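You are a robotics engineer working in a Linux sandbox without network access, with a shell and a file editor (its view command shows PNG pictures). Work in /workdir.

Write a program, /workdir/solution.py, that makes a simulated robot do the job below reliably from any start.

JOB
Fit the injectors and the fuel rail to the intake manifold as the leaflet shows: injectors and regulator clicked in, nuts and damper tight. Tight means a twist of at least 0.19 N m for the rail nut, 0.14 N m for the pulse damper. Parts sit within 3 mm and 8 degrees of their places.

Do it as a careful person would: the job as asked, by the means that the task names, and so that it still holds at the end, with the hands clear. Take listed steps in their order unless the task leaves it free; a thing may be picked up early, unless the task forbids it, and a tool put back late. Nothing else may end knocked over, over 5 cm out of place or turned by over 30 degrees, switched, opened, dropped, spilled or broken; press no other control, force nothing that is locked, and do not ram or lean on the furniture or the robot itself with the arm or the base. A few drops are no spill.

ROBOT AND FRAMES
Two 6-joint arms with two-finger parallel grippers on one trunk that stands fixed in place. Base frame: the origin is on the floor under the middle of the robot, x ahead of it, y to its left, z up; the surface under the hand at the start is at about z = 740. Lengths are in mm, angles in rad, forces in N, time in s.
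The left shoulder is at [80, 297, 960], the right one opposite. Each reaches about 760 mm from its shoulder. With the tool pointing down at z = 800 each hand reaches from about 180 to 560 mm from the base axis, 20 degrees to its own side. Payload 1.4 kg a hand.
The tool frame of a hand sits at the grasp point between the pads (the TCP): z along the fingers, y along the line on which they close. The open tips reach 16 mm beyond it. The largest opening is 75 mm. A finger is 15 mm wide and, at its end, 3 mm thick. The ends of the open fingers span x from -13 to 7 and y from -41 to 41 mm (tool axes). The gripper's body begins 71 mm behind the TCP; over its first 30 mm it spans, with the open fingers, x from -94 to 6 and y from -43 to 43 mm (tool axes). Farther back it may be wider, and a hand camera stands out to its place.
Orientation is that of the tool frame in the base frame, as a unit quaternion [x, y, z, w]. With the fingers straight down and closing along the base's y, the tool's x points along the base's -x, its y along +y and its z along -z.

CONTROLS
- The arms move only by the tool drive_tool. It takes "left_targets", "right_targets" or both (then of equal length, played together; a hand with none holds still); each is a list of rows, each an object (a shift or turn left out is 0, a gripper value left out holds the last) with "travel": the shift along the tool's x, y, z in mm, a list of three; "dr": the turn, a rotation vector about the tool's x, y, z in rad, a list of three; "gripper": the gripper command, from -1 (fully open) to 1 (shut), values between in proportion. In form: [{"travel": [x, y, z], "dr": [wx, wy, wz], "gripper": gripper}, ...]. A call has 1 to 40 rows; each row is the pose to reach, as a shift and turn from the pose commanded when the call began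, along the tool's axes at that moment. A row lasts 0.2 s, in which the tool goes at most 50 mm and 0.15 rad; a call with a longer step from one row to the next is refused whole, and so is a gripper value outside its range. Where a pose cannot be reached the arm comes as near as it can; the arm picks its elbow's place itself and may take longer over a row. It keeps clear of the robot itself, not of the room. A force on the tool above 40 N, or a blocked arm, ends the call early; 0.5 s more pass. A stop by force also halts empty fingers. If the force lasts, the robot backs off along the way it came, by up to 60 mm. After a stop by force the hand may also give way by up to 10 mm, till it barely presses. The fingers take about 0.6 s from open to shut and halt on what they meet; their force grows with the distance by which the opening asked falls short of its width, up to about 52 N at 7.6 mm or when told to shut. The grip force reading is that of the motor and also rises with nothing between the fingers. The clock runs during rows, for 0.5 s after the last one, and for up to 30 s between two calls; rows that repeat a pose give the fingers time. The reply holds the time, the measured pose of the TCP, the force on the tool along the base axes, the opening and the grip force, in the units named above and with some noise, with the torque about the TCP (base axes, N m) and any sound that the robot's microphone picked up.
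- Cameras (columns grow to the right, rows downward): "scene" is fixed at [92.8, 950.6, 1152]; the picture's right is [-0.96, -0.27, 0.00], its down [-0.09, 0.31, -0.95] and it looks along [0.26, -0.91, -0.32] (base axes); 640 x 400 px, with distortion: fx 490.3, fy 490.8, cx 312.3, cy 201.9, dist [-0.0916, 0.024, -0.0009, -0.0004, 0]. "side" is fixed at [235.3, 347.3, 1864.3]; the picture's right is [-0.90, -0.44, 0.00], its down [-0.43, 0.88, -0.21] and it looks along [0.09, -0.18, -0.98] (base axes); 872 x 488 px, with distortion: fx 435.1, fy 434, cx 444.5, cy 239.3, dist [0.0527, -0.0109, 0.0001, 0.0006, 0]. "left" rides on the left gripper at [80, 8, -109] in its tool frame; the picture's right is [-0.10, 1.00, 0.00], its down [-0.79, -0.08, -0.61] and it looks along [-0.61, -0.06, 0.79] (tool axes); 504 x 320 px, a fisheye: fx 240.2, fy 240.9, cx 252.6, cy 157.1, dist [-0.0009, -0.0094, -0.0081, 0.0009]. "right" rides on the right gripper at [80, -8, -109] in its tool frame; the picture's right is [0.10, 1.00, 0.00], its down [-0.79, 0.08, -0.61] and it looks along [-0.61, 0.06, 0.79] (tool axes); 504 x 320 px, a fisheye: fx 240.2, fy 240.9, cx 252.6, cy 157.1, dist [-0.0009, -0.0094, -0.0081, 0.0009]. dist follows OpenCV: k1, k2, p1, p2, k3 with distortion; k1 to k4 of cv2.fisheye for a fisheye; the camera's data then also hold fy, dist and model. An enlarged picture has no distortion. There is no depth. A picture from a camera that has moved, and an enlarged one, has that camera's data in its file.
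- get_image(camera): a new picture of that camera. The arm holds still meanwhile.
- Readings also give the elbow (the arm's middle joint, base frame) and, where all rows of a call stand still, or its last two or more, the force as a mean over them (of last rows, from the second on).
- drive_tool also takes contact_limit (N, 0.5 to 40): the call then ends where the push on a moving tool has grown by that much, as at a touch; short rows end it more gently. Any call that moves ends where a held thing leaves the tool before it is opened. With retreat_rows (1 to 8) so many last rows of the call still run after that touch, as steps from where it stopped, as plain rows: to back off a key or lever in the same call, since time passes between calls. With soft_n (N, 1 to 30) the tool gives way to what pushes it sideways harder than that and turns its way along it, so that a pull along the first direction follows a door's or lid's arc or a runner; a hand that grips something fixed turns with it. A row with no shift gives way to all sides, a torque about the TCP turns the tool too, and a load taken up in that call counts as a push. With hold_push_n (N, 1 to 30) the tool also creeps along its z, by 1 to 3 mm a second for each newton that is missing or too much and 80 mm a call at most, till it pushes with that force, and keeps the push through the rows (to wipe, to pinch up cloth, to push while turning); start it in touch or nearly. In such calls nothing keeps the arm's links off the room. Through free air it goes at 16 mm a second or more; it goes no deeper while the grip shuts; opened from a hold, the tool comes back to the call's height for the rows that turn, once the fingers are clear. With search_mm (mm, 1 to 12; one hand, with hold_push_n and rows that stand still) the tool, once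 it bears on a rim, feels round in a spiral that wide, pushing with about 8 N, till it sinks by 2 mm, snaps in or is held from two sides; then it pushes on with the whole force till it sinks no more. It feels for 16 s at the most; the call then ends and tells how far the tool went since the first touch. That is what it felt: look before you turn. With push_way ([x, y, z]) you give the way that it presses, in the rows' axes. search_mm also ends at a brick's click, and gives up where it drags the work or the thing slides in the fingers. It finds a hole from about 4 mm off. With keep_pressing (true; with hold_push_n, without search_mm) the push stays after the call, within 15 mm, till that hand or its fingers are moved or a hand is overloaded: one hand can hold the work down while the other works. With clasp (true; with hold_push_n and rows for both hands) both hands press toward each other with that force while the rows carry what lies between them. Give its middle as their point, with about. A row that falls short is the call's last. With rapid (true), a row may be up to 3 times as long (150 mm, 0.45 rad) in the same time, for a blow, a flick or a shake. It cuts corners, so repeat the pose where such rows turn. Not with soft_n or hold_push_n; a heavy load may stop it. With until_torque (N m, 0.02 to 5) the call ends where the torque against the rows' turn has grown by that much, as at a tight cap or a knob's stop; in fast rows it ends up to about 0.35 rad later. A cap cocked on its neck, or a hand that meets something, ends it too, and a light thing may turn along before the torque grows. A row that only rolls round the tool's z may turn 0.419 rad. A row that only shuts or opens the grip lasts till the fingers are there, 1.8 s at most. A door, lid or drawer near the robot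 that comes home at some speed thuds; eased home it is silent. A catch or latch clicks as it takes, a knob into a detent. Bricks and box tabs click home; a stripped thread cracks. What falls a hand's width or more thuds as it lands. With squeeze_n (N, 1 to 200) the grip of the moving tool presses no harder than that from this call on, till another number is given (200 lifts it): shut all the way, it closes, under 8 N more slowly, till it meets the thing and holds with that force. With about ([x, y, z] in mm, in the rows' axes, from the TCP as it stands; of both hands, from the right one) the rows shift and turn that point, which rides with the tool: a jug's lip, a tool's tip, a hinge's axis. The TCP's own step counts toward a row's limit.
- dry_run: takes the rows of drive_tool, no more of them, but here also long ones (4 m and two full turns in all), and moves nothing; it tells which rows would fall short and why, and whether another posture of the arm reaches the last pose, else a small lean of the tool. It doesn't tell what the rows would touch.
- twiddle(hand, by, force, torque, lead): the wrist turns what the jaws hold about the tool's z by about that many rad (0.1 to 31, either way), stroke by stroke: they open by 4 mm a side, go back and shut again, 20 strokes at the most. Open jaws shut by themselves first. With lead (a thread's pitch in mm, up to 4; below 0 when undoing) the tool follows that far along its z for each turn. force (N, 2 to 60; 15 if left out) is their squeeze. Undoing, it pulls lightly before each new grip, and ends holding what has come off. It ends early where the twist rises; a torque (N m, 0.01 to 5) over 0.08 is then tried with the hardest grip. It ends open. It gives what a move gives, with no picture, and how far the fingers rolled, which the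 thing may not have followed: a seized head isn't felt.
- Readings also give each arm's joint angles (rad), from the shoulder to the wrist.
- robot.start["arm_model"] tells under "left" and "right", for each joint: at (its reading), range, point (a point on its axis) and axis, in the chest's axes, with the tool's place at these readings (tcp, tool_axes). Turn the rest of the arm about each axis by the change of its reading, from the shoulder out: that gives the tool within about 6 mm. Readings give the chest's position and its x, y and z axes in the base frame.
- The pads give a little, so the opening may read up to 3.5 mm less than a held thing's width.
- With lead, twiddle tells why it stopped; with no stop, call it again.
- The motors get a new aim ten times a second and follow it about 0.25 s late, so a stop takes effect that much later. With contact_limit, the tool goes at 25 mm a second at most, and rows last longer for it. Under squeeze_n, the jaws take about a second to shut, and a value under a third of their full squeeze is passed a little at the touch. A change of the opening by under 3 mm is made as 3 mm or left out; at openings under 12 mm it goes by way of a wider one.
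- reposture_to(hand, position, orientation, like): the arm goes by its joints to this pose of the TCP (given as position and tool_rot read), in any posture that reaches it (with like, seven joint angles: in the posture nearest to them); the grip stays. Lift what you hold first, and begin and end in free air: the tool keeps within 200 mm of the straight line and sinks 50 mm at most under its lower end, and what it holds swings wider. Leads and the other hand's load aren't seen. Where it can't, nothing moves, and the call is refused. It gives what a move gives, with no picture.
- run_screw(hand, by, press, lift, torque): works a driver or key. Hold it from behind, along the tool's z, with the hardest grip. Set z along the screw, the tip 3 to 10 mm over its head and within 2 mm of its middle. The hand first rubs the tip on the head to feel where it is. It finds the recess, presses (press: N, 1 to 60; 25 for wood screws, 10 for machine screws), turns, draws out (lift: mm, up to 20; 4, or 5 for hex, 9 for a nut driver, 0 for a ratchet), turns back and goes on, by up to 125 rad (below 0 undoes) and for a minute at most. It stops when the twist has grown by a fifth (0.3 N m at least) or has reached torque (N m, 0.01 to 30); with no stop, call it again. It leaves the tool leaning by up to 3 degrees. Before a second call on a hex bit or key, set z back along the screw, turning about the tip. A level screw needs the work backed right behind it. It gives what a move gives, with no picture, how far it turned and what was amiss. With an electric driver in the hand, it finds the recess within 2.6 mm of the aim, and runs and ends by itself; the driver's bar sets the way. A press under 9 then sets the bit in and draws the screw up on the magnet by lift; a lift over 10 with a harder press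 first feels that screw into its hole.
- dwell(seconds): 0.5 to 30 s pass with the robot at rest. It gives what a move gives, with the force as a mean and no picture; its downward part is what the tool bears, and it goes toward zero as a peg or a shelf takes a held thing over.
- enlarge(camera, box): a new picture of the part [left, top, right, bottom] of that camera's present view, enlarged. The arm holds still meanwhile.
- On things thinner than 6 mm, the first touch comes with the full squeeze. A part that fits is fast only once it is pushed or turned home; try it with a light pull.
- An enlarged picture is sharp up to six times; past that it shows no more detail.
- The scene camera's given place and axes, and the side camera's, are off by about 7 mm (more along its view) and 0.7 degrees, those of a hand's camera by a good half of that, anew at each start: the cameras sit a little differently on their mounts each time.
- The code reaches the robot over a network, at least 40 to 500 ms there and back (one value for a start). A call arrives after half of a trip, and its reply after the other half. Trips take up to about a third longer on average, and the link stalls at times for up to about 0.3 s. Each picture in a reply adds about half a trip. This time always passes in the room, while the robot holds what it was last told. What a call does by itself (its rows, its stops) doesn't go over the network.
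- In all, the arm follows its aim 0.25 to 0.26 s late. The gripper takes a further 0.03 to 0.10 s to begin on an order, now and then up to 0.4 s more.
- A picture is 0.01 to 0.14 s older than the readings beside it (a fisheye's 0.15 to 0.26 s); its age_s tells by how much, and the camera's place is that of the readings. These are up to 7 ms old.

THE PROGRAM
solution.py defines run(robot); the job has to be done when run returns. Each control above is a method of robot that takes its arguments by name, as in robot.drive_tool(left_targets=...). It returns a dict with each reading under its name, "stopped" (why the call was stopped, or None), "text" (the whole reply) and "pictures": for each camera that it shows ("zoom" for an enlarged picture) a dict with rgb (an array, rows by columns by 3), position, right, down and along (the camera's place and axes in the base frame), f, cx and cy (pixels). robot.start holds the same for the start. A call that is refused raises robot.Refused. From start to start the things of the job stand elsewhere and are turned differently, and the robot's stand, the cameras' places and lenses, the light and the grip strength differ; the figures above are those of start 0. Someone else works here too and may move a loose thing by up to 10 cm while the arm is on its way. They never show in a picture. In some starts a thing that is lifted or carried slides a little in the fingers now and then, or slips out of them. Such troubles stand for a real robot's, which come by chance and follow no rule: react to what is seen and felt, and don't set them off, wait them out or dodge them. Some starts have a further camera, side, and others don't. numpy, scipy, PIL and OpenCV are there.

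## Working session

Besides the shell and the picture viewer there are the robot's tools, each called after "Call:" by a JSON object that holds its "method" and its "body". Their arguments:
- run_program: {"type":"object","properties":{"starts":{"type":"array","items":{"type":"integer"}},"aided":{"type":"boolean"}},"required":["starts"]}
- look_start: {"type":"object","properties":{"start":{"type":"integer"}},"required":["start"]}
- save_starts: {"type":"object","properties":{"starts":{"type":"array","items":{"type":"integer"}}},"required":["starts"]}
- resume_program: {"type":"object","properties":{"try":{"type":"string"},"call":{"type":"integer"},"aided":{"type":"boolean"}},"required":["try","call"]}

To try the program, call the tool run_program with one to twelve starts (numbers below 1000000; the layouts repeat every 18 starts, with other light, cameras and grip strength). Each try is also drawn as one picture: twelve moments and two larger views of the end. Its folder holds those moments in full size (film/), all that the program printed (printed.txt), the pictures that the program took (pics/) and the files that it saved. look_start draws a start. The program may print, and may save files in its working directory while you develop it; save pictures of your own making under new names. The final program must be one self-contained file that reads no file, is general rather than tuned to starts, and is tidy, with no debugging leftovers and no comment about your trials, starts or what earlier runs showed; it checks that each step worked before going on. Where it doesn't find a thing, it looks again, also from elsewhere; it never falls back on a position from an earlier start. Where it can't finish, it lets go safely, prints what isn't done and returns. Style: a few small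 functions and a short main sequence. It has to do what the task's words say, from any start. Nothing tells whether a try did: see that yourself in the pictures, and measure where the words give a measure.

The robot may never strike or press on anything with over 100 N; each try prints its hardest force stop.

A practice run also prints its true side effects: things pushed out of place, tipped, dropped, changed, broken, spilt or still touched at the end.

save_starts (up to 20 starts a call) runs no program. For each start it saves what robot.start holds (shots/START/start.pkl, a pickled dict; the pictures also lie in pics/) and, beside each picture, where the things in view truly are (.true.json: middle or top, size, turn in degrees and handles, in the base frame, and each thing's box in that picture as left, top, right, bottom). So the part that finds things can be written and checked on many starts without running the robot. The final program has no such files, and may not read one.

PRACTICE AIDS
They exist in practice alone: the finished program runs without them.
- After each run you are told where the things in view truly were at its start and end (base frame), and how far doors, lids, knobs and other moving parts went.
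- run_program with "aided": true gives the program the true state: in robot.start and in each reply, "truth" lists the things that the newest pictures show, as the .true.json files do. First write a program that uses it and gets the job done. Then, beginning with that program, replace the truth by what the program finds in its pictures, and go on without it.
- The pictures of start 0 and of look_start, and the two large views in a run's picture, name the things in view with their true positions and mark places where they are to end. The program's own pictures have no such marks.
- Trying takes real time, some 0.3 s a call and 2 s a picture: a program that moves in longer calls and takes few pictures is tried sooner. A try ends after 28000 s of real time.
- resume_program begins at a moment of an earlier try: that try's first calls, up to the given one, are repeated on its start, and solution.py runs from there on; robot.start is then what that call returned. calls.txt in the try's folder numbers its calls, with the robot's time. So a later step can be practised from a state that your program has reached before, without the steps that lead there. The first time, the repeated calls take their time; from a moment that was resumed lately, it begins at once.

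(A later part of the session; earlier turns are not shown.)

```bash
cd /workdir && ls && wc -l src/*.py && cat build.sh && ls keep runs | tail -40
```

```text
__pycache__
base.py
build.sh
dev
keep
kin.py
mont.py
pics
res.sh
res2.sh
runs
shots
solution.py
src
start0
t.py
   251 src/a_geometry.py
   165 src/b_models.py
   140 src/c_view.py
   217 src/d_arm.py
   168 src/e_routes.py
   163 src/f_sight.py
   200 src/g_find.py
   264 src/h_survey.py
   239 src/i_plan.py
   247 src/j_handle.py
    74 src/k_screw.py
   201 src/l_job.py
   116 src/m_main.py
  2445 total
#!/bin/bash
cd /workdir
if [ -n "$1" ]; then cat src/*.py dev/tail_common.py "$@" > solution.py; else cat src/*.py > solution.py; fi
python3 -m py_compile solution.py && wc -l solution.py
060_start74
060_start76
060_start79
060_start81
060_start82
060_start83
060_start85
060_start86
061_start74
062_start76
063_start81
064_start106
064_start90
064_start91
064_start92
064_start93
064_start94
064_start95
064_start96
064_start99
065_start92
066_start92
067_start214
067_start215
067_start216
067_start217
067_start218
067_start219
067_start220
067_start221
067_start222
068_start218
068_start223
068_start224
068_start225
068_start226
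068_start227
068_start228
068_start229
068_start230
```

```bash
cd /workdir && cat dev/lg.sh; dev/lg.sh 068_start224 1975 2020 200 | grep -v -E 'inspect|swing' | head -80; echo ------; dev/lg.sh 068_start223 810 826 200 | grep -v -E 'inspect|swing' | head -40
```

```text
#!/bin/bash
# lg.sh run from to : log lines between calls
awk -v a=$2 -v b=$3 '{n=substr($0,2,4)+0; if(n>=a&&n<=b) print}' /workdir/runs/$1/log.txt | sed -E 's/^\[ *([0-9]+) +[0-9]+\]/\1/; s/ x\[[^]]*\]//g; s/ +/ /g; s/\[ /[/g' | cut -c1-${4:-190}
1976 push4 r F [-4.1 -3.1 1. ] gap 30.4 load [-1.3 159.3 143.3] z[-0. -0.01 1. ]
1978 push-3 r F [-2. -4.4 -6.9] gap 30.3 load [-1.5 161.1 144.8] z[-0. -0. 1.]
1978 thread True true [476.0, 60.0, 900.0] -42.0 0
1982 strokes left 0.66 ('t0.15', array([-5.24, -8.38]))
1982 strokes right 0.09 ('t0.60', array([-4.97, -6.02]))
1985 TROUBLE the left arm falls short <follow <follow_ <move <screw_down <fit_part <fit_next <persist
1990 recovered None
1990 strokes left 0.65 ('t0.15', array([-5.24, -8.38]))
1990 strokes right 0.09 ('t0.60', array([-4.97, -6.02]))
1992 TROUBLE the left arm falls short <follow <follow_ <move <screw_down <fit_part <fit_next <persist
1997 recovered None
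1997 strokes left 0.65 ('t0.15', array([-5.24, -8.38]))
1997 strokes right 0.09 ('t0.60', array([-4.97, -6.02]))
1999 TROUBLE the left arm falls short <follow <follow_ <move <screw_down <fit_part <fit_next <persist
2004 recovered None
2004 strokes left 0.65 ('t0.15', array([-5.24, -8.38]))
2004 strokes right 0.09 ('t0.60', array([-4.97, -6.02]))
2009 measure 0.70 0.4s l[-0.6 -1.4 -0.6] [-0.3 159.8 145.6] z[-0.01 -0. 1. ]
2011 !! drive_tool stopped in row 1 (left hand): the force on the tool passed its limit at 40 N (the readings are from after the stop); the commanded pose is now the measured one {} ['stops so far: 1,
------
813 look left injector 0.48 moved [-0.7 -3.7 -1.4] [195.9 293.3 7.7] z[-0.14 -0.99 0.02]
816 look left injector 0.57 moved [-0.1 0.9 0.5] [195.9 294.3 8.6] z[-0.14 -0.99 0.01]
822 !! drive_tool stopped in row 1 (left hand): the force on the tool passed its limit at 40 N (the readings are from after the stop); the commanded pose is now the measured one {} ['stops so far: 1, 
825 gripped l F [4.2 0.2 0.8] gap 9.8 [184. 221.6 12. ]
```

```bash
cd /workdir && cat src/k_screw.py src/l_job.py src/m_main.py
```

```text
# ---------------------------------------------------------------- screwing

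LEAD, SIXTH = 1.25 / (2 * np.pi), np.pi / 3
ON_THREAD = [0.3, 0.3, 0.5, 0.02, 0.02, 0.1]


def best_strokes(arm, thing):
    """How well the arm can turn a thing on its thread, in which grasp, and the yaws at which a stroke begins and ends."""
    tools, yaws = grasps(thing.kind)[0], -np.arange(36) * SIXTH / 4
    leans = np.arccos(-tools[:, 2, 2])
    tools = shifted(tools, np.outer(6 * np.sin(leans) + 5.5 * np.cos(leans) - 5.5, Z))
    q = arm.angles(pose(thing.at[:3, 3] - 6 * Z, turns(Z, yaws))[:, None] @ tools)
    ease, best = arm.leeway(q), (-np.inf,)
    ease[ease > 0.07] *= room_for(arm, q[ease > 0.07], arm.gap, obstacles(arm, thing, False)) > -4
    for steps in (12, 8, 4):
        runs = np.lib.stride_tricks.sliding_window_view(ease, steps + 1, axis=0).min(-1)
        merit = np.where(runs > 0.07, np.minimum(runs, 0.25) - leans ** 2 + 0.05 * steps, -np.inf)
        first, grasp = np.unravel_index(merit.argmax(), merit.shape)
        best = max(best, (merit.max(), tools[grasp], yaws[first], yaws[first + steps]), key=lambda way: way[0])
    return best


def swing(arm, thing, grasp, by, pace, sink=0.0, **options):
    """Turns the hand clockwise round a thing's upright axis; tells whether it was stopped."""
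    yaw, shares = yaw_of(arm.at @ inverse(grasp)), np.linspace(0, 1, int(abs(by) / pace) + 2)[1:]
    places = pose(thing.at[:3, 3] - np.outer(shares, Z * sink), turns(Z, yaw - by * shares))
    return arm.drive(arm.angles(places @ grasp), **options)


def tighten(arm, thing, torque, room):
    """Turns on in small steps, by some room at most, till the twist is a torque. Returns the greatest twist."""
    gap, twists = arm.gap, [0]
    while len(twists) < room / 0.03 and max(twists) < torque and arm.gap < gap + 1:
        arm.drive(arm.angles(turned(arm.at, -Z * 0.03, thing.at[:3, 3])[None].repeat(3, 0)))
        twists.append(arm.moment[2])
    return max(twists)


def screw_down(bench, thing, torque):
    """Screws a thing that has caught its thread down, stroke by stroke, till it is tight. Returns the arm."""
    (merit, *stroke), arm = max(((best_strokes(arm, thing), arm) for arm in bench.arms), key=lambda way: way[0][0])
    if merit == -np.inf:
        raise Trouble(f"there is no room to turn the {thing.kind.name}")
    (grasp, first, last), width = stroke, thing.kind.stations[0][1]
    seat, idle, unseen_turn = thing.seat, [0.05], np.inf
    park(arm.other)
    for count in range(60):
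        start = first - (first - yaw_of(thing.at) + 0.1) % SIXTH + 0.1 if thing.kind is NUT else first
        arm.jaws(width + SLACK)
        if count:
            swing(arm, thing, grasp, -2 - wrap(start - yaw_of(arm.at @ inverse(grasp)) - 2), 0.25, rapid=True)
        else:
            move(arm, upright(thing.at[:3, 3], start) @ grasp @ pose(-Z * 20))
        if unseen_turn > 12:
            height = thing.at[2, 3]
            unseen_turn = 0 if measure(pictures(arm, [thing.middle], 70), thing, ON_THREAD) > 0.38 else 10
            thing.rest = upright([*seat[:2, 3], height], start)
        arm.slide(upright(thing.at[:3, 3], start) @ grasp, 0.5)
        arm.jaws(0)
        pace = 0.09 if thing.at[2, 3] - seat[2, 3] < 1.2 else 0.14
        stopped = swing(arm, thing, grasp, start - last, pace, 0.8, until_torque=0.6 * torque)
        left = wrap(yaw_of(arm.at @ inverse(grasp)) - last - 2) + 2
        needed = np.median(idle) + torque + 0.05
        tight = stopped and tighten(arm, thing, needed + 0.09, min(left + 0.1, 0.7)) > needed
        gone, unseen_turn = start - last - left, unseen_turn + start - last - left
        thing.rest = upright([*seat[:2, 3], max(thing.at[2, 3] - LEAD * gone, seat[2, 3])], yaw_of(arm.at @ inverse(grasp)))
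        if tight:
            let_go(arm, width)
            thing.seat = upright(seat[:3, 3], yaw_of(thing.at))
            return arm
        idle += [] if stopped else [arm.moment[2]]
    raise Trouble(f"the {thing.kind.name} does not come tight")


# ---------------------------------------------------------------- the job

class Step:
    """A step of the leaflet: a kind of part and its seats on the manifold or the rail.

    The part enters its seat at a height over it, must be within some mm there and goes in to a depth, under a push.
    Then it may have to be pressed till it clicks, or be screwed down a length of thread to a torque.
    """

    def __init__(self, kind, host, seats, entry, within, depth=2.5, push=0.0, clicks=False, thread=0.0, torque=0.0):
        self.kind, self.host, self.seats, self.entry, self.within, self.depth = kind, host, seats, entry, within, depth
        self.push, self.clicks, self.thread, self.torque = push, clicks, thread, torque
        self.lead = 0.8 * within * (kind is not RAIL)

    def open_seats(self, bench, loose):
        host = bench.all(self.host)[0].at
        seats = pose(apply(host, self.seats[:, :3, 3]), self.seats[:, :3, :3])
        taken = [thing.at[:2, 3] for thing in bench.all(self.kind) if thing.sunk and thing not in loose]
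        return seats[[all(norm(seat[:2, 3] - place) > 10 for place in taken) for seat in seats]]


STEPS = [Step(SEAL, MANIFOLD, pose(PORTS + Z * PORT_FLOOR), 4.5, 0.6, push=4),
         Step(INJECTOR, MANIFOLD, pose(PORTS + Z * 36), 19.5, 1.0, push=6, clicks=True),
         Step(SPACER, MANIFOLD, pose(STUDS + Z * BOSS_TOP), 51, 0.8, push=4),
         Step(RAIL, MANIFOLD, pose([Z * RAIL_SEAT]), 17.5, 0.8, 10.5),
         Step(NUT, MANIFOLD, pose(STUDS + Z * 137.8), 10.2, 0.6, 8.4, thread=7.4, torque=0.19),
         Step(REGULATOR, RAIL, upright([SOCKET + Z * 36.2], -np.pi / 2), 8.8, 0.7, push=9, clicks=True),
         Step(DAMPER, RAIL, pose([NIPPLE + Z * 37.8]), 9.2, 0.6, 7.4, thread=4.2, torque=0.14)]


def enter(arm, step, seat, host):
    """Lowers the held part into its seat, or starts it on its thread. Returns the seat as it has been measured.

    A soft wrist gives way under a push and lets the part slide from under it, so the part starts on the wrist's side.
    """
    thing, tried = arm.load, []
    wrist = apply(seat @ inverse(thing.hold), -TCP - 35 * Z) - seat[:3, 3]
    inward = wrist * [1, 1, 0] / max(norm(wrist[:2]), 0.4 * wrist[2])
    for along, across in ((1, 0), (2, 0), (1, 1), (1, -1), (0, 0)):
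        aside = step.lead * (along * inward + across * np.cross(Z, unit(inward)))
        seat = line_up(arm, seat, step.entry, step.within, host, aside, tried)
        if (ease_on if is_level(arm) else lower)(arm, step, seat) and (not step.thread or start_thread(arm)):
            return seat
        arm.push(1)
        arm.jaws(0, thing.kind.squeeze)
        arm.slide(shifted(arm.at, Z * (step.entry + 10 - rise(thing, seat))), 0.4)
    raise Trouble(f"the {step.kind.name} does not go into its seat")


def lower(arm, step, seat):
    """Pushes the held part down, and harder only once it is in; tells whether it has gone all the way.

    The rail goes on in a soft grip, as a firm one would lever the injectors out of their clicks.
    """
    thing, force = arm.load, 3 if step.kind is RAIL else 4
    if step.kind is RAIL:
        arm.jaws(0, 5)
    arm.push(force, (rise(thing, seat) - step.depth + 3) / force + 1)
    for _ in range(3 if step.push else 0):
        before = rise(thing, seat)
        if before > step.depth and slide_of(thing, seat) > 2.5:
            break
        arm.press(feet(thing.kind, thing.at).mean(0), step.push)
        arm.push(3, max(rise(thing, seat), 3) / 3)
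        if not step.depth < rise(thing, seat) < before - 1.5:
            break
    return rise(thing, seat) < step.depth and slide_of(thing, seat) < 9


def is_level(arm):
    """Whether the hand holds its load from the side, with one finger under it."""
    return abs(arm.at[2, 1]) > 0.7


def ease_on(arm, step, seat):
    """Lowers the rail with a level hand, which is too soft to push, and looks whether it is on the studs."""
    thing = arm.load
    for squeeze, height in ((200, step.depth + 2), (5, 2)):
        arm.jaws(0, squeeze)
        arm.slide(shifted(arm.at, Z * (height - rise(thing, seat))), 0.15)
    marks, size = marks_on(thing, thing.at)
    sight_load(watch(arm, marks.mean(0), thing, []), marks, size, [])
    return rise(thing, seat) < step.entry - 1.5 and slide_of(thing, seat) < 5


def start_thread(arm):
    """Turns the held part by a sixth under a light push; tells whether it then holds against a light pull."""
    thing = arm.load
    swing(arm, thing, inverse(upright(thing.at[:3, 3], yaw_of(thing.at))) @ arm.at, SIXTH, 0.1,
          hold_push_n=4, push_way=(-arm.at[2, :3]).tolist())
    height = thing.at[2, 3]
    arm.push(-3, 3)
    return thing.at[2, 3] - height < 9


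def click_in(arm):
    for force in (23, 30, 33):
        if not arm.clicked():
            arm.press(arm.load.at[:3, 3], force)
    if not arm.clicked():
        raise Trouble(f"the {arm.load.kind.name} does not click in")
    arm.sounds.pop()


def rise(thing, seat):
    return (feet(thing.kind, thing.at) - feet(thing.kind, seat))[:, 2].mean()


def slide_of(thing, seat):
    return norm((feet(thing.kind, thing.at) - feet(thing.kind, seat)).mean(0)[:2])


def is_seated(arm, thing):
    """Looks with both hands' cameras whether a part that the arm has let go sits in its seat."""
    thing.rest, tried = thing.seat, []
    marks, size = marks_on(thing, thing.seat)
    for attempt in range(3):
        slack = (0.1 + 0.1 * attempt) * min(1, 30 / thing.shape.reach)
        eyes = watch(arm.other if attempt == 1 else arm, marks.mean(0), thing, tried)
        views = [view for one in eyes for view in pictures(one, marks, size)]
        if measure(views, thing, [2, 2, 3, slack, slack, slack / 2], 0.6) > 0.38:
            off = feet(thing.kind, thing.at) - feet(thing.kind, thing.seat)
            return (np.abs(off) < [4, 4, 2.6]).all() and angle(thing.at[:3, 2], thing.seat[:3, 2]) < 0.1
    raise Lost(thing)


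def press_flat(arm, thing, over):
    """From a pose over it, presses with both fingertips on a ring that sits askew, a little toward its high side."""
    park(arm.other)
    move(arm, over)
    up = thing.at[:3, 2] * np.sign(thing.at[2, 2])
    point = thing.middle + up * thing.shape.middle[2] - 3 * unit(up * [1, 1, 0])
    tips = apply(arm.at, [[-5, 0, 15.5], [7, 0, 15.5]])
    lowest = tips[0] + (tips[1] - tips[0]) * np.clip(0.5 + (tips[0, 2] - tips[1, 2]) / 3, 0, 1)
    arm.jaws(13)
    arm.slide(shifted(arm.at, point + 4 * Z - lowest), 0.5, 0.8)
    arm.push(3, 2)
    arm.press(point, 9)
    arm.push(1)
    arm.slide(arm.at @ pose(-Z * BACK), 0.6)
    arm.jaws(40)


def insert(bench, step):
    """Fetches a part, puts it into its seat or onto its thread, and lets go. Returns the arm and the part."""
    loose = [thing for thing in bench.all(step.kind) if not thing.fitted]
    loose = [thing for thing in loose if thing.arm] or [thing for thing in loose if thing.sunk][:1] or loose
    seats = shifted(step.open_seats(bench, loose), Z * step.thread)
    arm, seat = fetch(bench, loose, seats, step.entry - step.thread, SIXTH * bool(step.thread))
    thing = arm.load
    if steps_left(bench)[0] is not step:
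        raise Trouble("a part has come loose again")
    thing.seat = enter(arm, step, shifted(seat, -Z * step.thread), bench.all(step.host)[0])
    thing.sunk, thing.caught = step.entry, bool(step.thread)
    if step.clicks:
        click_in(arm)
    if not is_level(arm):
        ease_off(arm)
    let_go(arm, arm.width, upright(thing.seat[:3, 3] + Z * step.thread, yaw_of(thing.at)) if step.thread else None)
    return arm, thing


def fit_part(bench, step):
    """Fits one part and checks that it sits."""
    begun = [(None, thing) for thing in bench.all(step.kind) if thing.caught and not thing.fitted]
    arm, thing = begun[0] if begun else insert(bench, step)
    if step.thread:
        arm = screw_down(bench, thing, step.torque)
    over, thing.fitted = arm.at, step.clicks
    for _ in range(3):
        thing.fitted = is_seated(arm, thing) or step.clicks
        if thing.fitted or step.kind is not SEAL or slide_of(thing, thing.seat) > 5:
            break
        press_flat(arm, thing, over)
    if not thing.fitted:
        raise Trouble(f"the {step.kind.name} does not sit in its place")
    if step.kind is INJECTOR:
        thing.rest = upright(thing.seat[:3, 3], yaw_of(thing.at))


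def note_pops(bench):
    """A pop that no snap makes up for tells that a part is out of its click, so the nearest one is fitted anew.

    If that one pops as it is drawn out, it was not the loose one, and the next has its turn.
    """
    sounds = [sound for arm in bench.arms for sound in arm.sounds]
    pops = [place for sound, place in sounds if sound == "pop"]
    kind = REGULATOR if any(nut.caught for nut in bench.all(NUT)) else INJECTOR
    for place in pops[len(sounds) - len(pops):]:
        suspects = [thing for thing in bench.all(kind) if thing.fitted and thing.doubts < 2]
        for thing in sorted(suspects, key=lambda thing: (thing.doubts, norm(thing.middle - place)))[:1]:
            thing.fitted, thing.doubts = False, thing.doubts + 1
    for arm in bench.arms:
        arm.sounds.clear()


def steps_left(bench):
    note_pops(bench)
    return [step for step in STEPS if sum(thing.fitted for thing in bench.all(step.kind)) < len(step.seats)]


def laying_poses(bench, arm):
    """The tool's poses that have its load just over a free part of the table, and how far that is from lying at rest."""
    thing, (yaw, tilt) = arm.load, grid(np.arange(12) * np.pi / 6, np.arange(-0.6, 1.5, 0.15)).T
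    hands = pose(rot=turns(Z, yaw) @ DOWN @ turns(-Y, tilt))
    skin, rises = apply(hands @ thing.hold, thing.kind.skin), (hands[:, None] @ thing.hold @ thing.kind.twins)[..., 2, 2]
    hands[:, :3, 3] = Z * 12 - np.c_[skin.mean(1)[:, :2], skin[..., 2].min(1)]
    leans = np.abs(np.arcsin(np.clip(rises, -1, 1)) - np.arcsin(thing.kind.rests[0][2, 2])).min(1)
    leans += np.ptp(skin[..., 2], axis=1) / 30
    places = apply(bench.manifold.at, grid(range(-140, 100, 35), range(-420, 421, 35), [0]))
    places = places[clearance(places[:, None] + 12 * Z, 0.0, obstacles(arm, other=False), floor=-np.inf) > 20]
    return (pose(places)[:, None] @ hands).reshape(-1, 4, 4), np.tile(leans, len(places))


def put_away(bench, arm):
    """Lays what the hand holds on a free part of the table."""
    thing, (tools, leans) = arm.load, laying_poses(bench, arm)
    cost = effort(arm, thing, tools, round(arm.gap), LIFT) + np.abs(tools[:, 1, 3]) / 400 + 8 * leans
    skin = apply(tools[cost < NEVER] @ thing.hold, thing.kind.skin)
    room = clearance(skin, 0.0, obstacles(arm, other=False), 70, -np.inf)
    room = np.minimum(room, apply(inverse(bench.manifold.at), skin)[..., 0].min(1) - INNER_TABLE[0][0])
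    cost[cost < NEVER] += np.where(room > 3, 60 / np.maximum(room, 3), NEVER)
    if cost.min() == NEVER:
        raise Trouble(f"there is no room to lay the {thing.kind.name} down")
    park(arm.other)
    move(arm, tools[cost.argmin()])
    arm.push(3, 6)
    ease_off(arm)
    let_go(arm, arm.gap)


def recover(bench, trouble):
    """Frees the hands after a trouble. A thing that is lost is forgotten, but for where it was seen last."""
    lost = trouble.thing if isinstance(trouble, Lost) else None
    for arm in sorted(bench.arms, key=lambda arm: bool(arm.load)):
        arm.rest()
        if arm.load and arm.gap < 3:
            lost, arm.load.rest, arm.load.arm, arm.load = arm.load, arm.load.at, None, None
        if norm(arm.at[:3, 3] - home(arm)[:3, 3]) > 30:
            arm.mishaps.append(arm.at)
            with contextlib.suppress(Trouble):
                lift(arm) if arm.load and arm.load.arm is arm else let_go(arm, arm.gap - SLACK * (not arm.shut))
    for arm in bench.arms * 2:
        with contextlib.suppress(Trouble):
            park(arm)
    if lost and lost.arm:
        put_away(bench, lost.arm)
    if lost in bench.things and not lost.fitted and not lost.caught:
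        bench.things.remove(lost)
        bench.lost += [lost] if lost.hold is None else []
        bench.last_seen[lost.kind] = lost.middle


def uncover(bench):
    """Takes the rail off and lays it down, if it is over the injectors."""
    if not bench.all(RAIL):
        look_for(bench, RAIL, bench.last_seen.pop(RAIL, None))
    rail, seat = bench.all(RAIL)[0], shifted(bench.manifold.at, Z * RAIL_SEAT)
    if norm(rail.at[:3, 3] - seat[:3, 3]) < 45:
        rail.fitted = False
        put_away(bench, take_easiest(bench, Plan(bench, rail, seat[None], LIFT), [rail]))


def fit_next(bench):
    """Fits the next part, once the hands are free for it and all such parts are known."""
    for step in steps_left(bench)[:1]:
        for arm in bench.arms:
            if arm.load and arm.load.kind is not step.kind:
                put_away(bench, arm)
        if step.kind is INJECTOR and any(spacer.fitted for spacer in bench.all(SPACER)):
            uncover(bench)
        missing = step.kind in bench.last_seen or all(thing.fitted for thing in bench.all(step.kind))
        if missing and not any(arm.load for arm in bench.arms):
            look_for(bench, step.kind, bench.last_seen.pop(step.kind, None))
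        fit_part(bench, step)


def persist(bench, action):
    """Does an action, and tries it again after a trouble till there have been too many of them."""
    troubles = []
    while sum(trouble.weight for trouble in troubles) < 20:
        try:
            if troubles:
                recover(bench, troubles[-1])
            return action(bench)
        except Trouble as trouble:
            print(f"Trouble: {trouble}.")
            troubles.append(trouble)
    raise troubles[-1]


def work(bench):
    for _ in range(30):
        persist(bench, fit_next)


def clear_hands(bench):
    for arm in bench.arms:
        with contextlib.suppress(Trouble, arm.robot.Refused):
            if arm.load:
                put_away(bench, arm)
            park(arm)


def run(robot):
    bench = Bench(robot)
    try:
        persist(bench, get_bearings)
        persist(bench, survey)
        work(bench)
    except (Trouble, robot.Refused) as trouble:
        print(f"Stopped: {trouble}.")
    clear_hands(bench)
    left = ", ".join(step.kind.name for step in steps_left(bench))
    print(f"Not done: {left}." if left else "All parts are fitted.")
```

```bash
cd /workdir && dev/lg.sh 068_start224 2009 2120 220 | grep -v -E 'inspect' | head -50; sed -n '1983,1987p;2005,2014p' runs/068_start224/calls.txt | cut -c1-220; echo; sed -n '815,826p' runs/068_start223/calls.txt | cut -c1-220; cat src/d_arm.py
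```

```text
2009 measure 0.70 0.4s l[-0.6 -1.4 -0.6] [-0.3 159.8 145.6] z[-0.01 -0. 1. ]
2011 !! drive_tool stopped in row 1 (left hand): the force on the tool passed its limit at 40 N (the readings are from after the stop); the commanded pose is now the measured one {} ['stops so far: 1, the hardest at 40 N
2012 swing 3.14 False [-0.6 164.2 168. ] Mz 0.05 gap 30.0 z 145.6 true [476.0, 60.0, 899.0] 135.0 0
2017 swing 3.14 False [-1. 163.7 166.6] Mz 0.07 gap 30.1 z 145.0 true [476.0, 60.0, 898.0] -43.0 0
2022 swing 3.14 False [-1.6 162.8 164.7] Mz 0.04 gap 30.0 z 144.3 true [476.0, 60.0, 898.0] 139.0 0
2027 swing 3.14 False [-1.3 163. 164.6] Mz 0.03 gap 30.0 z 143.7 true [476.0, 60.0, 897.0] -41.0 0
2032 measure 0.71 0.4s l[-0.1 -0.4 0.8] [-0.3 159.6 143.1] z[-0.01 -0. 1. ]
2035 swing 3.14 False [-1.6 163.3 162.2] Mz 0.05 gap 30.1 z 143.1 true [476.0, 60.0, 896.0] 139.0 0
2040 !! drive_tool stopped in row 21 (left hand): the torque grew by the amount asked; the commanded pose is now the measured one {} ['stops so far: 1, the hardest at 40 N', 'stopped in row 21 (left hand): the torque gre
2040 swing 3.14 True [-3.5 162.3 164.2] Mz -0.09 gap 30.1 z 142.5 true [476.0, 60.0, 896.0] 35.0 0
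2053 tighten 0.46 0.33 0.70 0.46 30.1 true [476.0, 60.0, 896.0] 17.0 0
2062 measure 0.66 1.9s l[1.6 -2.9 -3.2] r[-3.4 -5.2 0.2] [0.5 159.7 140.5] z[-0.02 0.01 1. ]
2062 seated True true [476.0, 60.0, 896.0] 17.0 0
2062 FITTED damper 3309s cpu 381s mem 357M
2064 LEFT []
1983 3146.1 s drive_tool
1984 3147.6 s drive_tool
1985 3150.4 s drive_tool
1986 3151.7 s dwell
1987 3152.7 s drive_tool
2005 3182.7 s drive_tool
2006 3186.3 s drive_tool
2007 3187.6 s dwell
2008 3187.9 s get_image
2009 3188.4 s enlarge
2010 3190.3 s drive_tool
2011 3191.5 s drive_tool
2012 3199.8 s drive_tool
2013 3201.0 s drive_tool
2014 3204.4 s drive_tool

815 1282.0 s dwell
816 1282.2 s enlarge
817 1283.6 s drive_tool
818 1284.5 s drive_tool
819 1285.5 s drive_tool
820 1286.5 s drive_tool
821 1287.4 s drive_tool
822 1288.3 s drive_tool
823 1289.8 s drive_tool
824 1290.8 s drive_tool
825 1291.9 s drive_tool
826 1293.2 s drive_tool


# ---------------------------------------------------------------- arms

LINKS, BEND, TCP = np.array([264.0, 252.2, 73.7]), 0.2404, np.array([43.0, 0, 167.0])
LOW = np.array([-2.5, -1.536, 0.035, -1.536, -1.536, -2.059])
HIGH = np.array([2.5, 2.059, 3.054, 1.536, 1.536, 2.059])
# An arm's lasting errors (its shoulder's pose, its joints' zeros, its hand's pose), and those that change as it moves.
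ERRORS = np.r_[[12] * 3, [0.02] * 3, [0.015] * 3, [0.06] * 3, [1.5] * 3, [0.007] * 3]
WANDER = np.r_[[1.3] * 3, [0.005] * 3]
STIFFNESS, FLEX = np.array([300e3, 370e3, 370e3, 11e3, 11e3, 11e3]), 0.22


class Trouble(Exception):
    """A step has not worked out. The weight is how much of the patience for that step it takes."""

    def __init__(self, what, weight=1):
        super().__init__(what)
        self.weight = weight


class Lost(Trouble):
    """A thing has to be laid down, if it is held, and looked for anew."""

    def __init__(self, thing, why="is not where it was"):
        super().__init__(f"the {thing.kind.name} {why}")
        self.thing = thing


def chain(q):
    """The joints' places and the tool's pose, from the shoulder's axis, at the joint angles q."""
    yaw, slopes = turns(Z, q[..., 0]), np.cumsum(q[..., 1:4], -1) - [0, BEND, 0]
    steps = np.stack([np.sin(slopes), 0 * slopes, np.cos(slopes)], -1) * LINKS[:, None]
    points = (np.cumsum(steps, -2) + 20 * X) @ np.swapaxes(yaw, -1, -2)
    rot = yaw @ turns(Y, slopes[..., 2]) @ turns(X, q[..., 4]) @ turns(Z, q[..., 5])
    return points, pose(points[..., 2, :] + rot @ TCP, rot)


def joint_angles(tool):
    """The angles that bring the tool there; the arm is straight where that is too far."""
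    wrist = tool[..., :3, 3] - tool[..., :3, :3] @ TCP
    yaw = np.arctan2(wrist[..., 1], wrist[..., 0])
    rot = turns(Z, -yaw) @ tool[..., :3, :3]
    slope = wrap(np.arctan2(rot[..., 0, 2], rot[..., 2, 2]) - 2.3) + 2.3
    out = np.hypot(wrist[..., 0], wrist[..., 1]) - 20 - LINKS[2] * np.sin(slope)
    up = wrist[..., 2] - LINKS[2] * np.cos(slope)
    elbow = np.arccos(np.clip((out ** 2 + up ** 2 - LINKS[0] ** 2 - LINKS[1] ** 2) / (2 * LINKS[0] * LINKS[1]), -1, 1))
    shoulder = np.arctan2(out, up) - np.arctan2(LINKS[1] * np.sin(elbow), LINKS[0] + LINKS[1] * np.cos(elbow))
    return np.stack([yaw, shoulder, elbow + BEND, slope - shoulder - elbow - BEND,
                     np.arcsin(np.clip(-rot[..., 1, 2], -1, 1)), np.arctan2(rot[..., 1, 0], rot[..., 1, 1])], -1)


class Arm:
    """An arm with its camera. It learns how its true pose differs from the readings."""

    def __init__(self, robot, side, things):
        self.robot, self.side, self.things, self.sign = robot, side, things, 1 if side == "left" else -1
        self.shoulder = pose([60, 300 * self.sign, 960])
        self.unlearn()
        self.other, self.load, self.grey, self.mishaps = None, None, np.zeros(3), []
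        self.shut, self.sounds = False, []
        self.note(robot.start)
        self.whole = View(robot.start["pictures"][side])
        self.mount = self.given_mount = inverse(self.read) @ self.whole.given

    def unlearn(self):
        self.error, self.doubt, self.wander = np.zeros(len(ERRORS)), np.diag(ERRORS ** 2), np.zeros(6)

    def note(self, reply):
        self.reply, self.gap = reply, reply[self.side + "_finger_gap"]
        self.force, self.moment = (np.array(reply[self.side + key]) for key in ("_force", "_moment"))
        self.set_read(pose(reply[self.side + "_position"], Rotation.from_quat(reply[self.side + "_tool_rot"]).as_matrix()))
        self.sounds += [(sound, self.at[:3, 3]) for line in re.findall("heard:.*", reply["text"])
                        for sound in re.findall("snap|pop", line)]
        return reply

    def set_read(self, read):
        self.read, self.q = read, joint_angles(inverse(self.shoulder) @ read)
        self.at = self.tool(self.q)

    def base(self):
        return nudged(self.shoulder, self.error[:6])

    def tool(self, q, error=None):
        """The tool's true pose where the joints read q."""
        e = self.error if error is None else error
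        return nudged(nudged(self.shoulder, e[:6]) @ chain(q + e[6:12])[1], e[12:] + self.wander)

    def angles(self, tools):
        """What the joints read where the tool truly has these poses."""
        hand = nudged(np.eye(4), self.error[12:] + self.wander)
        return joint_angles(inverse(self.base()) @ tools @ inverse(hand)) - self.error[6:12]

    def leeway(self, q):
        """How far the joints are from their stops, and the arm from being straight, where its errors grow."""
        straight = (q[..., 2] - BEND - 0.15 - 5 * max(0, abs(self.error[9]) - 0.045)) / 2
        return np.minimum(np.minimum(np.minimum(q - LOW, HIGH - q).min(-1), straight), 1.3 - np.abs(q[..., 4]))

    def shyness(self, tools):
        """A cost for poses near those where the arm has had a mishap."""
        return sum(8 * np.exp(-(((tools - mishap) / [0.4, 0.4, 0.4, 50]) ** 2).sum((-1, -2))) for mishap in self.mishaps)

    def slope(self):
        """How the camera's pose changes with each error."""
        here = self.at @ self.mount
        return np.array([difference(here, self.tool(self.q, self.error + e) @ self.mount) / e.sum()
                         for e in np.diag(ERRORS * 1e-3)]).T

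    def root(self):
        """The camera's pose is off by this matrix times standard numbers."""
        slope = self.slope()
        return 1.5 * np.linalg.cholesky(slope @ self.doubt @ slope.T + np.diag(WANDER ** 2))

    def learn(self, camera, doubt):
        """Takes in a measured pose of the camera. What the lasting errors do not explain holds only nearby."""
        before, noise, self.wander = self.error, doubt + np.diag(WANDER ** 2), np.zeros(6)
        for _ in range(3):
            self.at = self.tool(self.q)
            slope = self.slope()
            miss = difference(self.at @ self.mount, camera) + slope @ (self.error - before)
            expected = slope @ self.doubt @ slope.T
            surprise = max(1, miss @ np.linalg.solve(expected + noise, miss) / 20)
            gain = self.doubt @ slope.T @ np.linalg.inv(expected + noise * surprise ** 2)
            self.error = before + gain @ miss
        self.doubt = self.doubt - gain @ slope @ self.doubt + np.diag((0.005 * ERRORS) ** 2)
        for _ in range(2):
            self.wander = self.wander + difference(self.tool(self.q), camera @ inverse(self.mount))
        self.at = self.tool(self.q)

    def forget(self, q):
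        """Lets the error that holds only nearby fade for a move to the angles q."""
        self.wander = self.wander * np.exp(-(norm(q - self.q) / 0.7) ** 2)
        self.at = self.tool(self.q)

    def drive(self, path, **options):
        """Plays the joint angles of a path as rows; tells whether the call was stopped."""
        steps = difference(self.read, self.shoulder @ chain(np.asarray(path))[1])
        rows = [dict(travel=step[:3].tolist(), dr=step[3:].tolist()) for step in steps]
        try:
            return self.note(self.robot.drive_tool(**{self.side + "_targets": rows}, **options))["stopped"]
        except self.robot.Refused as refusal:
            raise Trouble(f"a move of the {self.side} arm was refused: {refusal}") from None

    def follow(self, path, pace=1.0):
        """Goes through a dense path of joint angles in free air."""
        reads = self.shoulder @ chain(path)[1]
        steps = difference(reads[:-1], reads[1:])
        rows = np.r_[0, np.cumsum(np.maximum(norm(steps[:, :3], axis=1) / 38, norm(steps[:, 3:], axis=1) / 0.115))] / pace
        marks = np.linspace(0, max(rows[-1] - 0.2, 0), int(rows[-1]) + 2)[1:]
        marks = np.r_[marks, rows[-1]] if rows[-1] > 0.4 else rows[-1:]
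        path = np.transpose([np.interp(marks, rows, column) for column in path.T])
        for chunk in np.array_split(path, len(path) // 20 + 1):
            before = norm(self.force)
            if self.drive(chunk) or norm(self.force) > max(before, 24):
                raise Trouble(f"the {self.side} arm was stopped on its way")
            if "out of reach" in self.reply["text"] and norm(self.at[:3, 3] - self.tool(chunk[-1])[:3, 3]) > 15:
                raise Trouble(f"the {self.side} arm falls short")

    def line(self, target):
        step = difference(self.at, target)
        return self.angles(np.array([nudged(self.at, step * s) for s in np.linspace(0, 1, 12)]))

    def slide(self, target, pace=1.0, within=None):
        """Goes straight to a pose, then corrects till it is within so many mm, or gives way if it touches something."""
        self.follow(self.line(target), pace)
        if within:
            self.settle(target, within)

    def settle(self, target, within):
        for _ in range(4):
            miss = difference(self.at, target)
            if norm(self.force) > 12:
                return self.follow(self.line(shifted(self.at, unit(self.force) * 2)))
            if norm(miss[:3]) < within and norm(miss[3:]) < within / 60:
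                return
            self.follow(self.line(target))

    def push(self, force, seconds=1.0):
        """Creeps straight down, or up for a force under zero, by about a mm a second for each newton that is missing."""
        rows, way = [{}] * int(np.clip(seconds * 5, 2, 40)), -np.sign(force) * self.at[2, :3]
        self.note(self.robot.drive_tool(**{self.side + "_targets": rows}, hold_push_n=abs(force), push_way=way.tolist()))

    def press(self, point, force):
        """Presses straight down at a point for a moment.

        Each soft joint is aimed as far beyond its place as it gives way under that force.
        """
        local = apply(inverse(self.at), point)
        levers = np.array([apply(self.tool(self.q + e), local)[2] - point[2] for e in np.eye(6) * 1e-4]) * 1e4
        beyond = self.angles(shifted(self.at, -Z * FLEX * force)) - self.q - force * levers / STIFFNESS
        self.drive(self.q + np.outer(np.interp(range(1, 18), [0, 8, 12, 17], [0, 1, 1, 0]), beyond))

    def clicked(self):
        """Whether the last that was heard is the snap of a part going in."""
        return bool(self.sounds) and self.sounds[-1][0] == "snap"

    def jaws(self, gap, squeeze=200):
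        rows, self.shut = [dict(gripper=float(np.clip(1 - gap / 37.5, -1, 1)))], not gap
        self.note(self.robot.drive_tool(**{self.side + "_targets": rows}, squeeze_n=squeeze))

    def rest(self, seconds=0.5):
        self.note(self.robot.dwell(seconds=seconds))

    def picture(self, point=None, size=None):
        """The camera's whole picture, or the enlarged part that is size mm wide at a point."""
        if point is None:
            view = self.whole = View(self.robot.get_image(camera=self.side)["pictures"][self.side])
        else:
            local = apply(inverse(self.at @ self.mount), point)
            half = np.clip(self.whole.focal[0] * size / 2 / norm(local), 42, 150)
            middle = np.clip(self.whole.pixels(local), half, self.whole.size - half)
            box = np.r_[middle - half, middle + half].round().astype(int).tolist()
            view = View(self.robot.enlarge(camera=self.side, box=box)["pictures"]["zoom"])
        self.set_read(view.given @ inverse(self.given_mount))
        view.at, view.arm = self.at @ self.mount, self
        view.hand = [(fingers(round(self.gap)), inverse(self.mount))]
        return view
```

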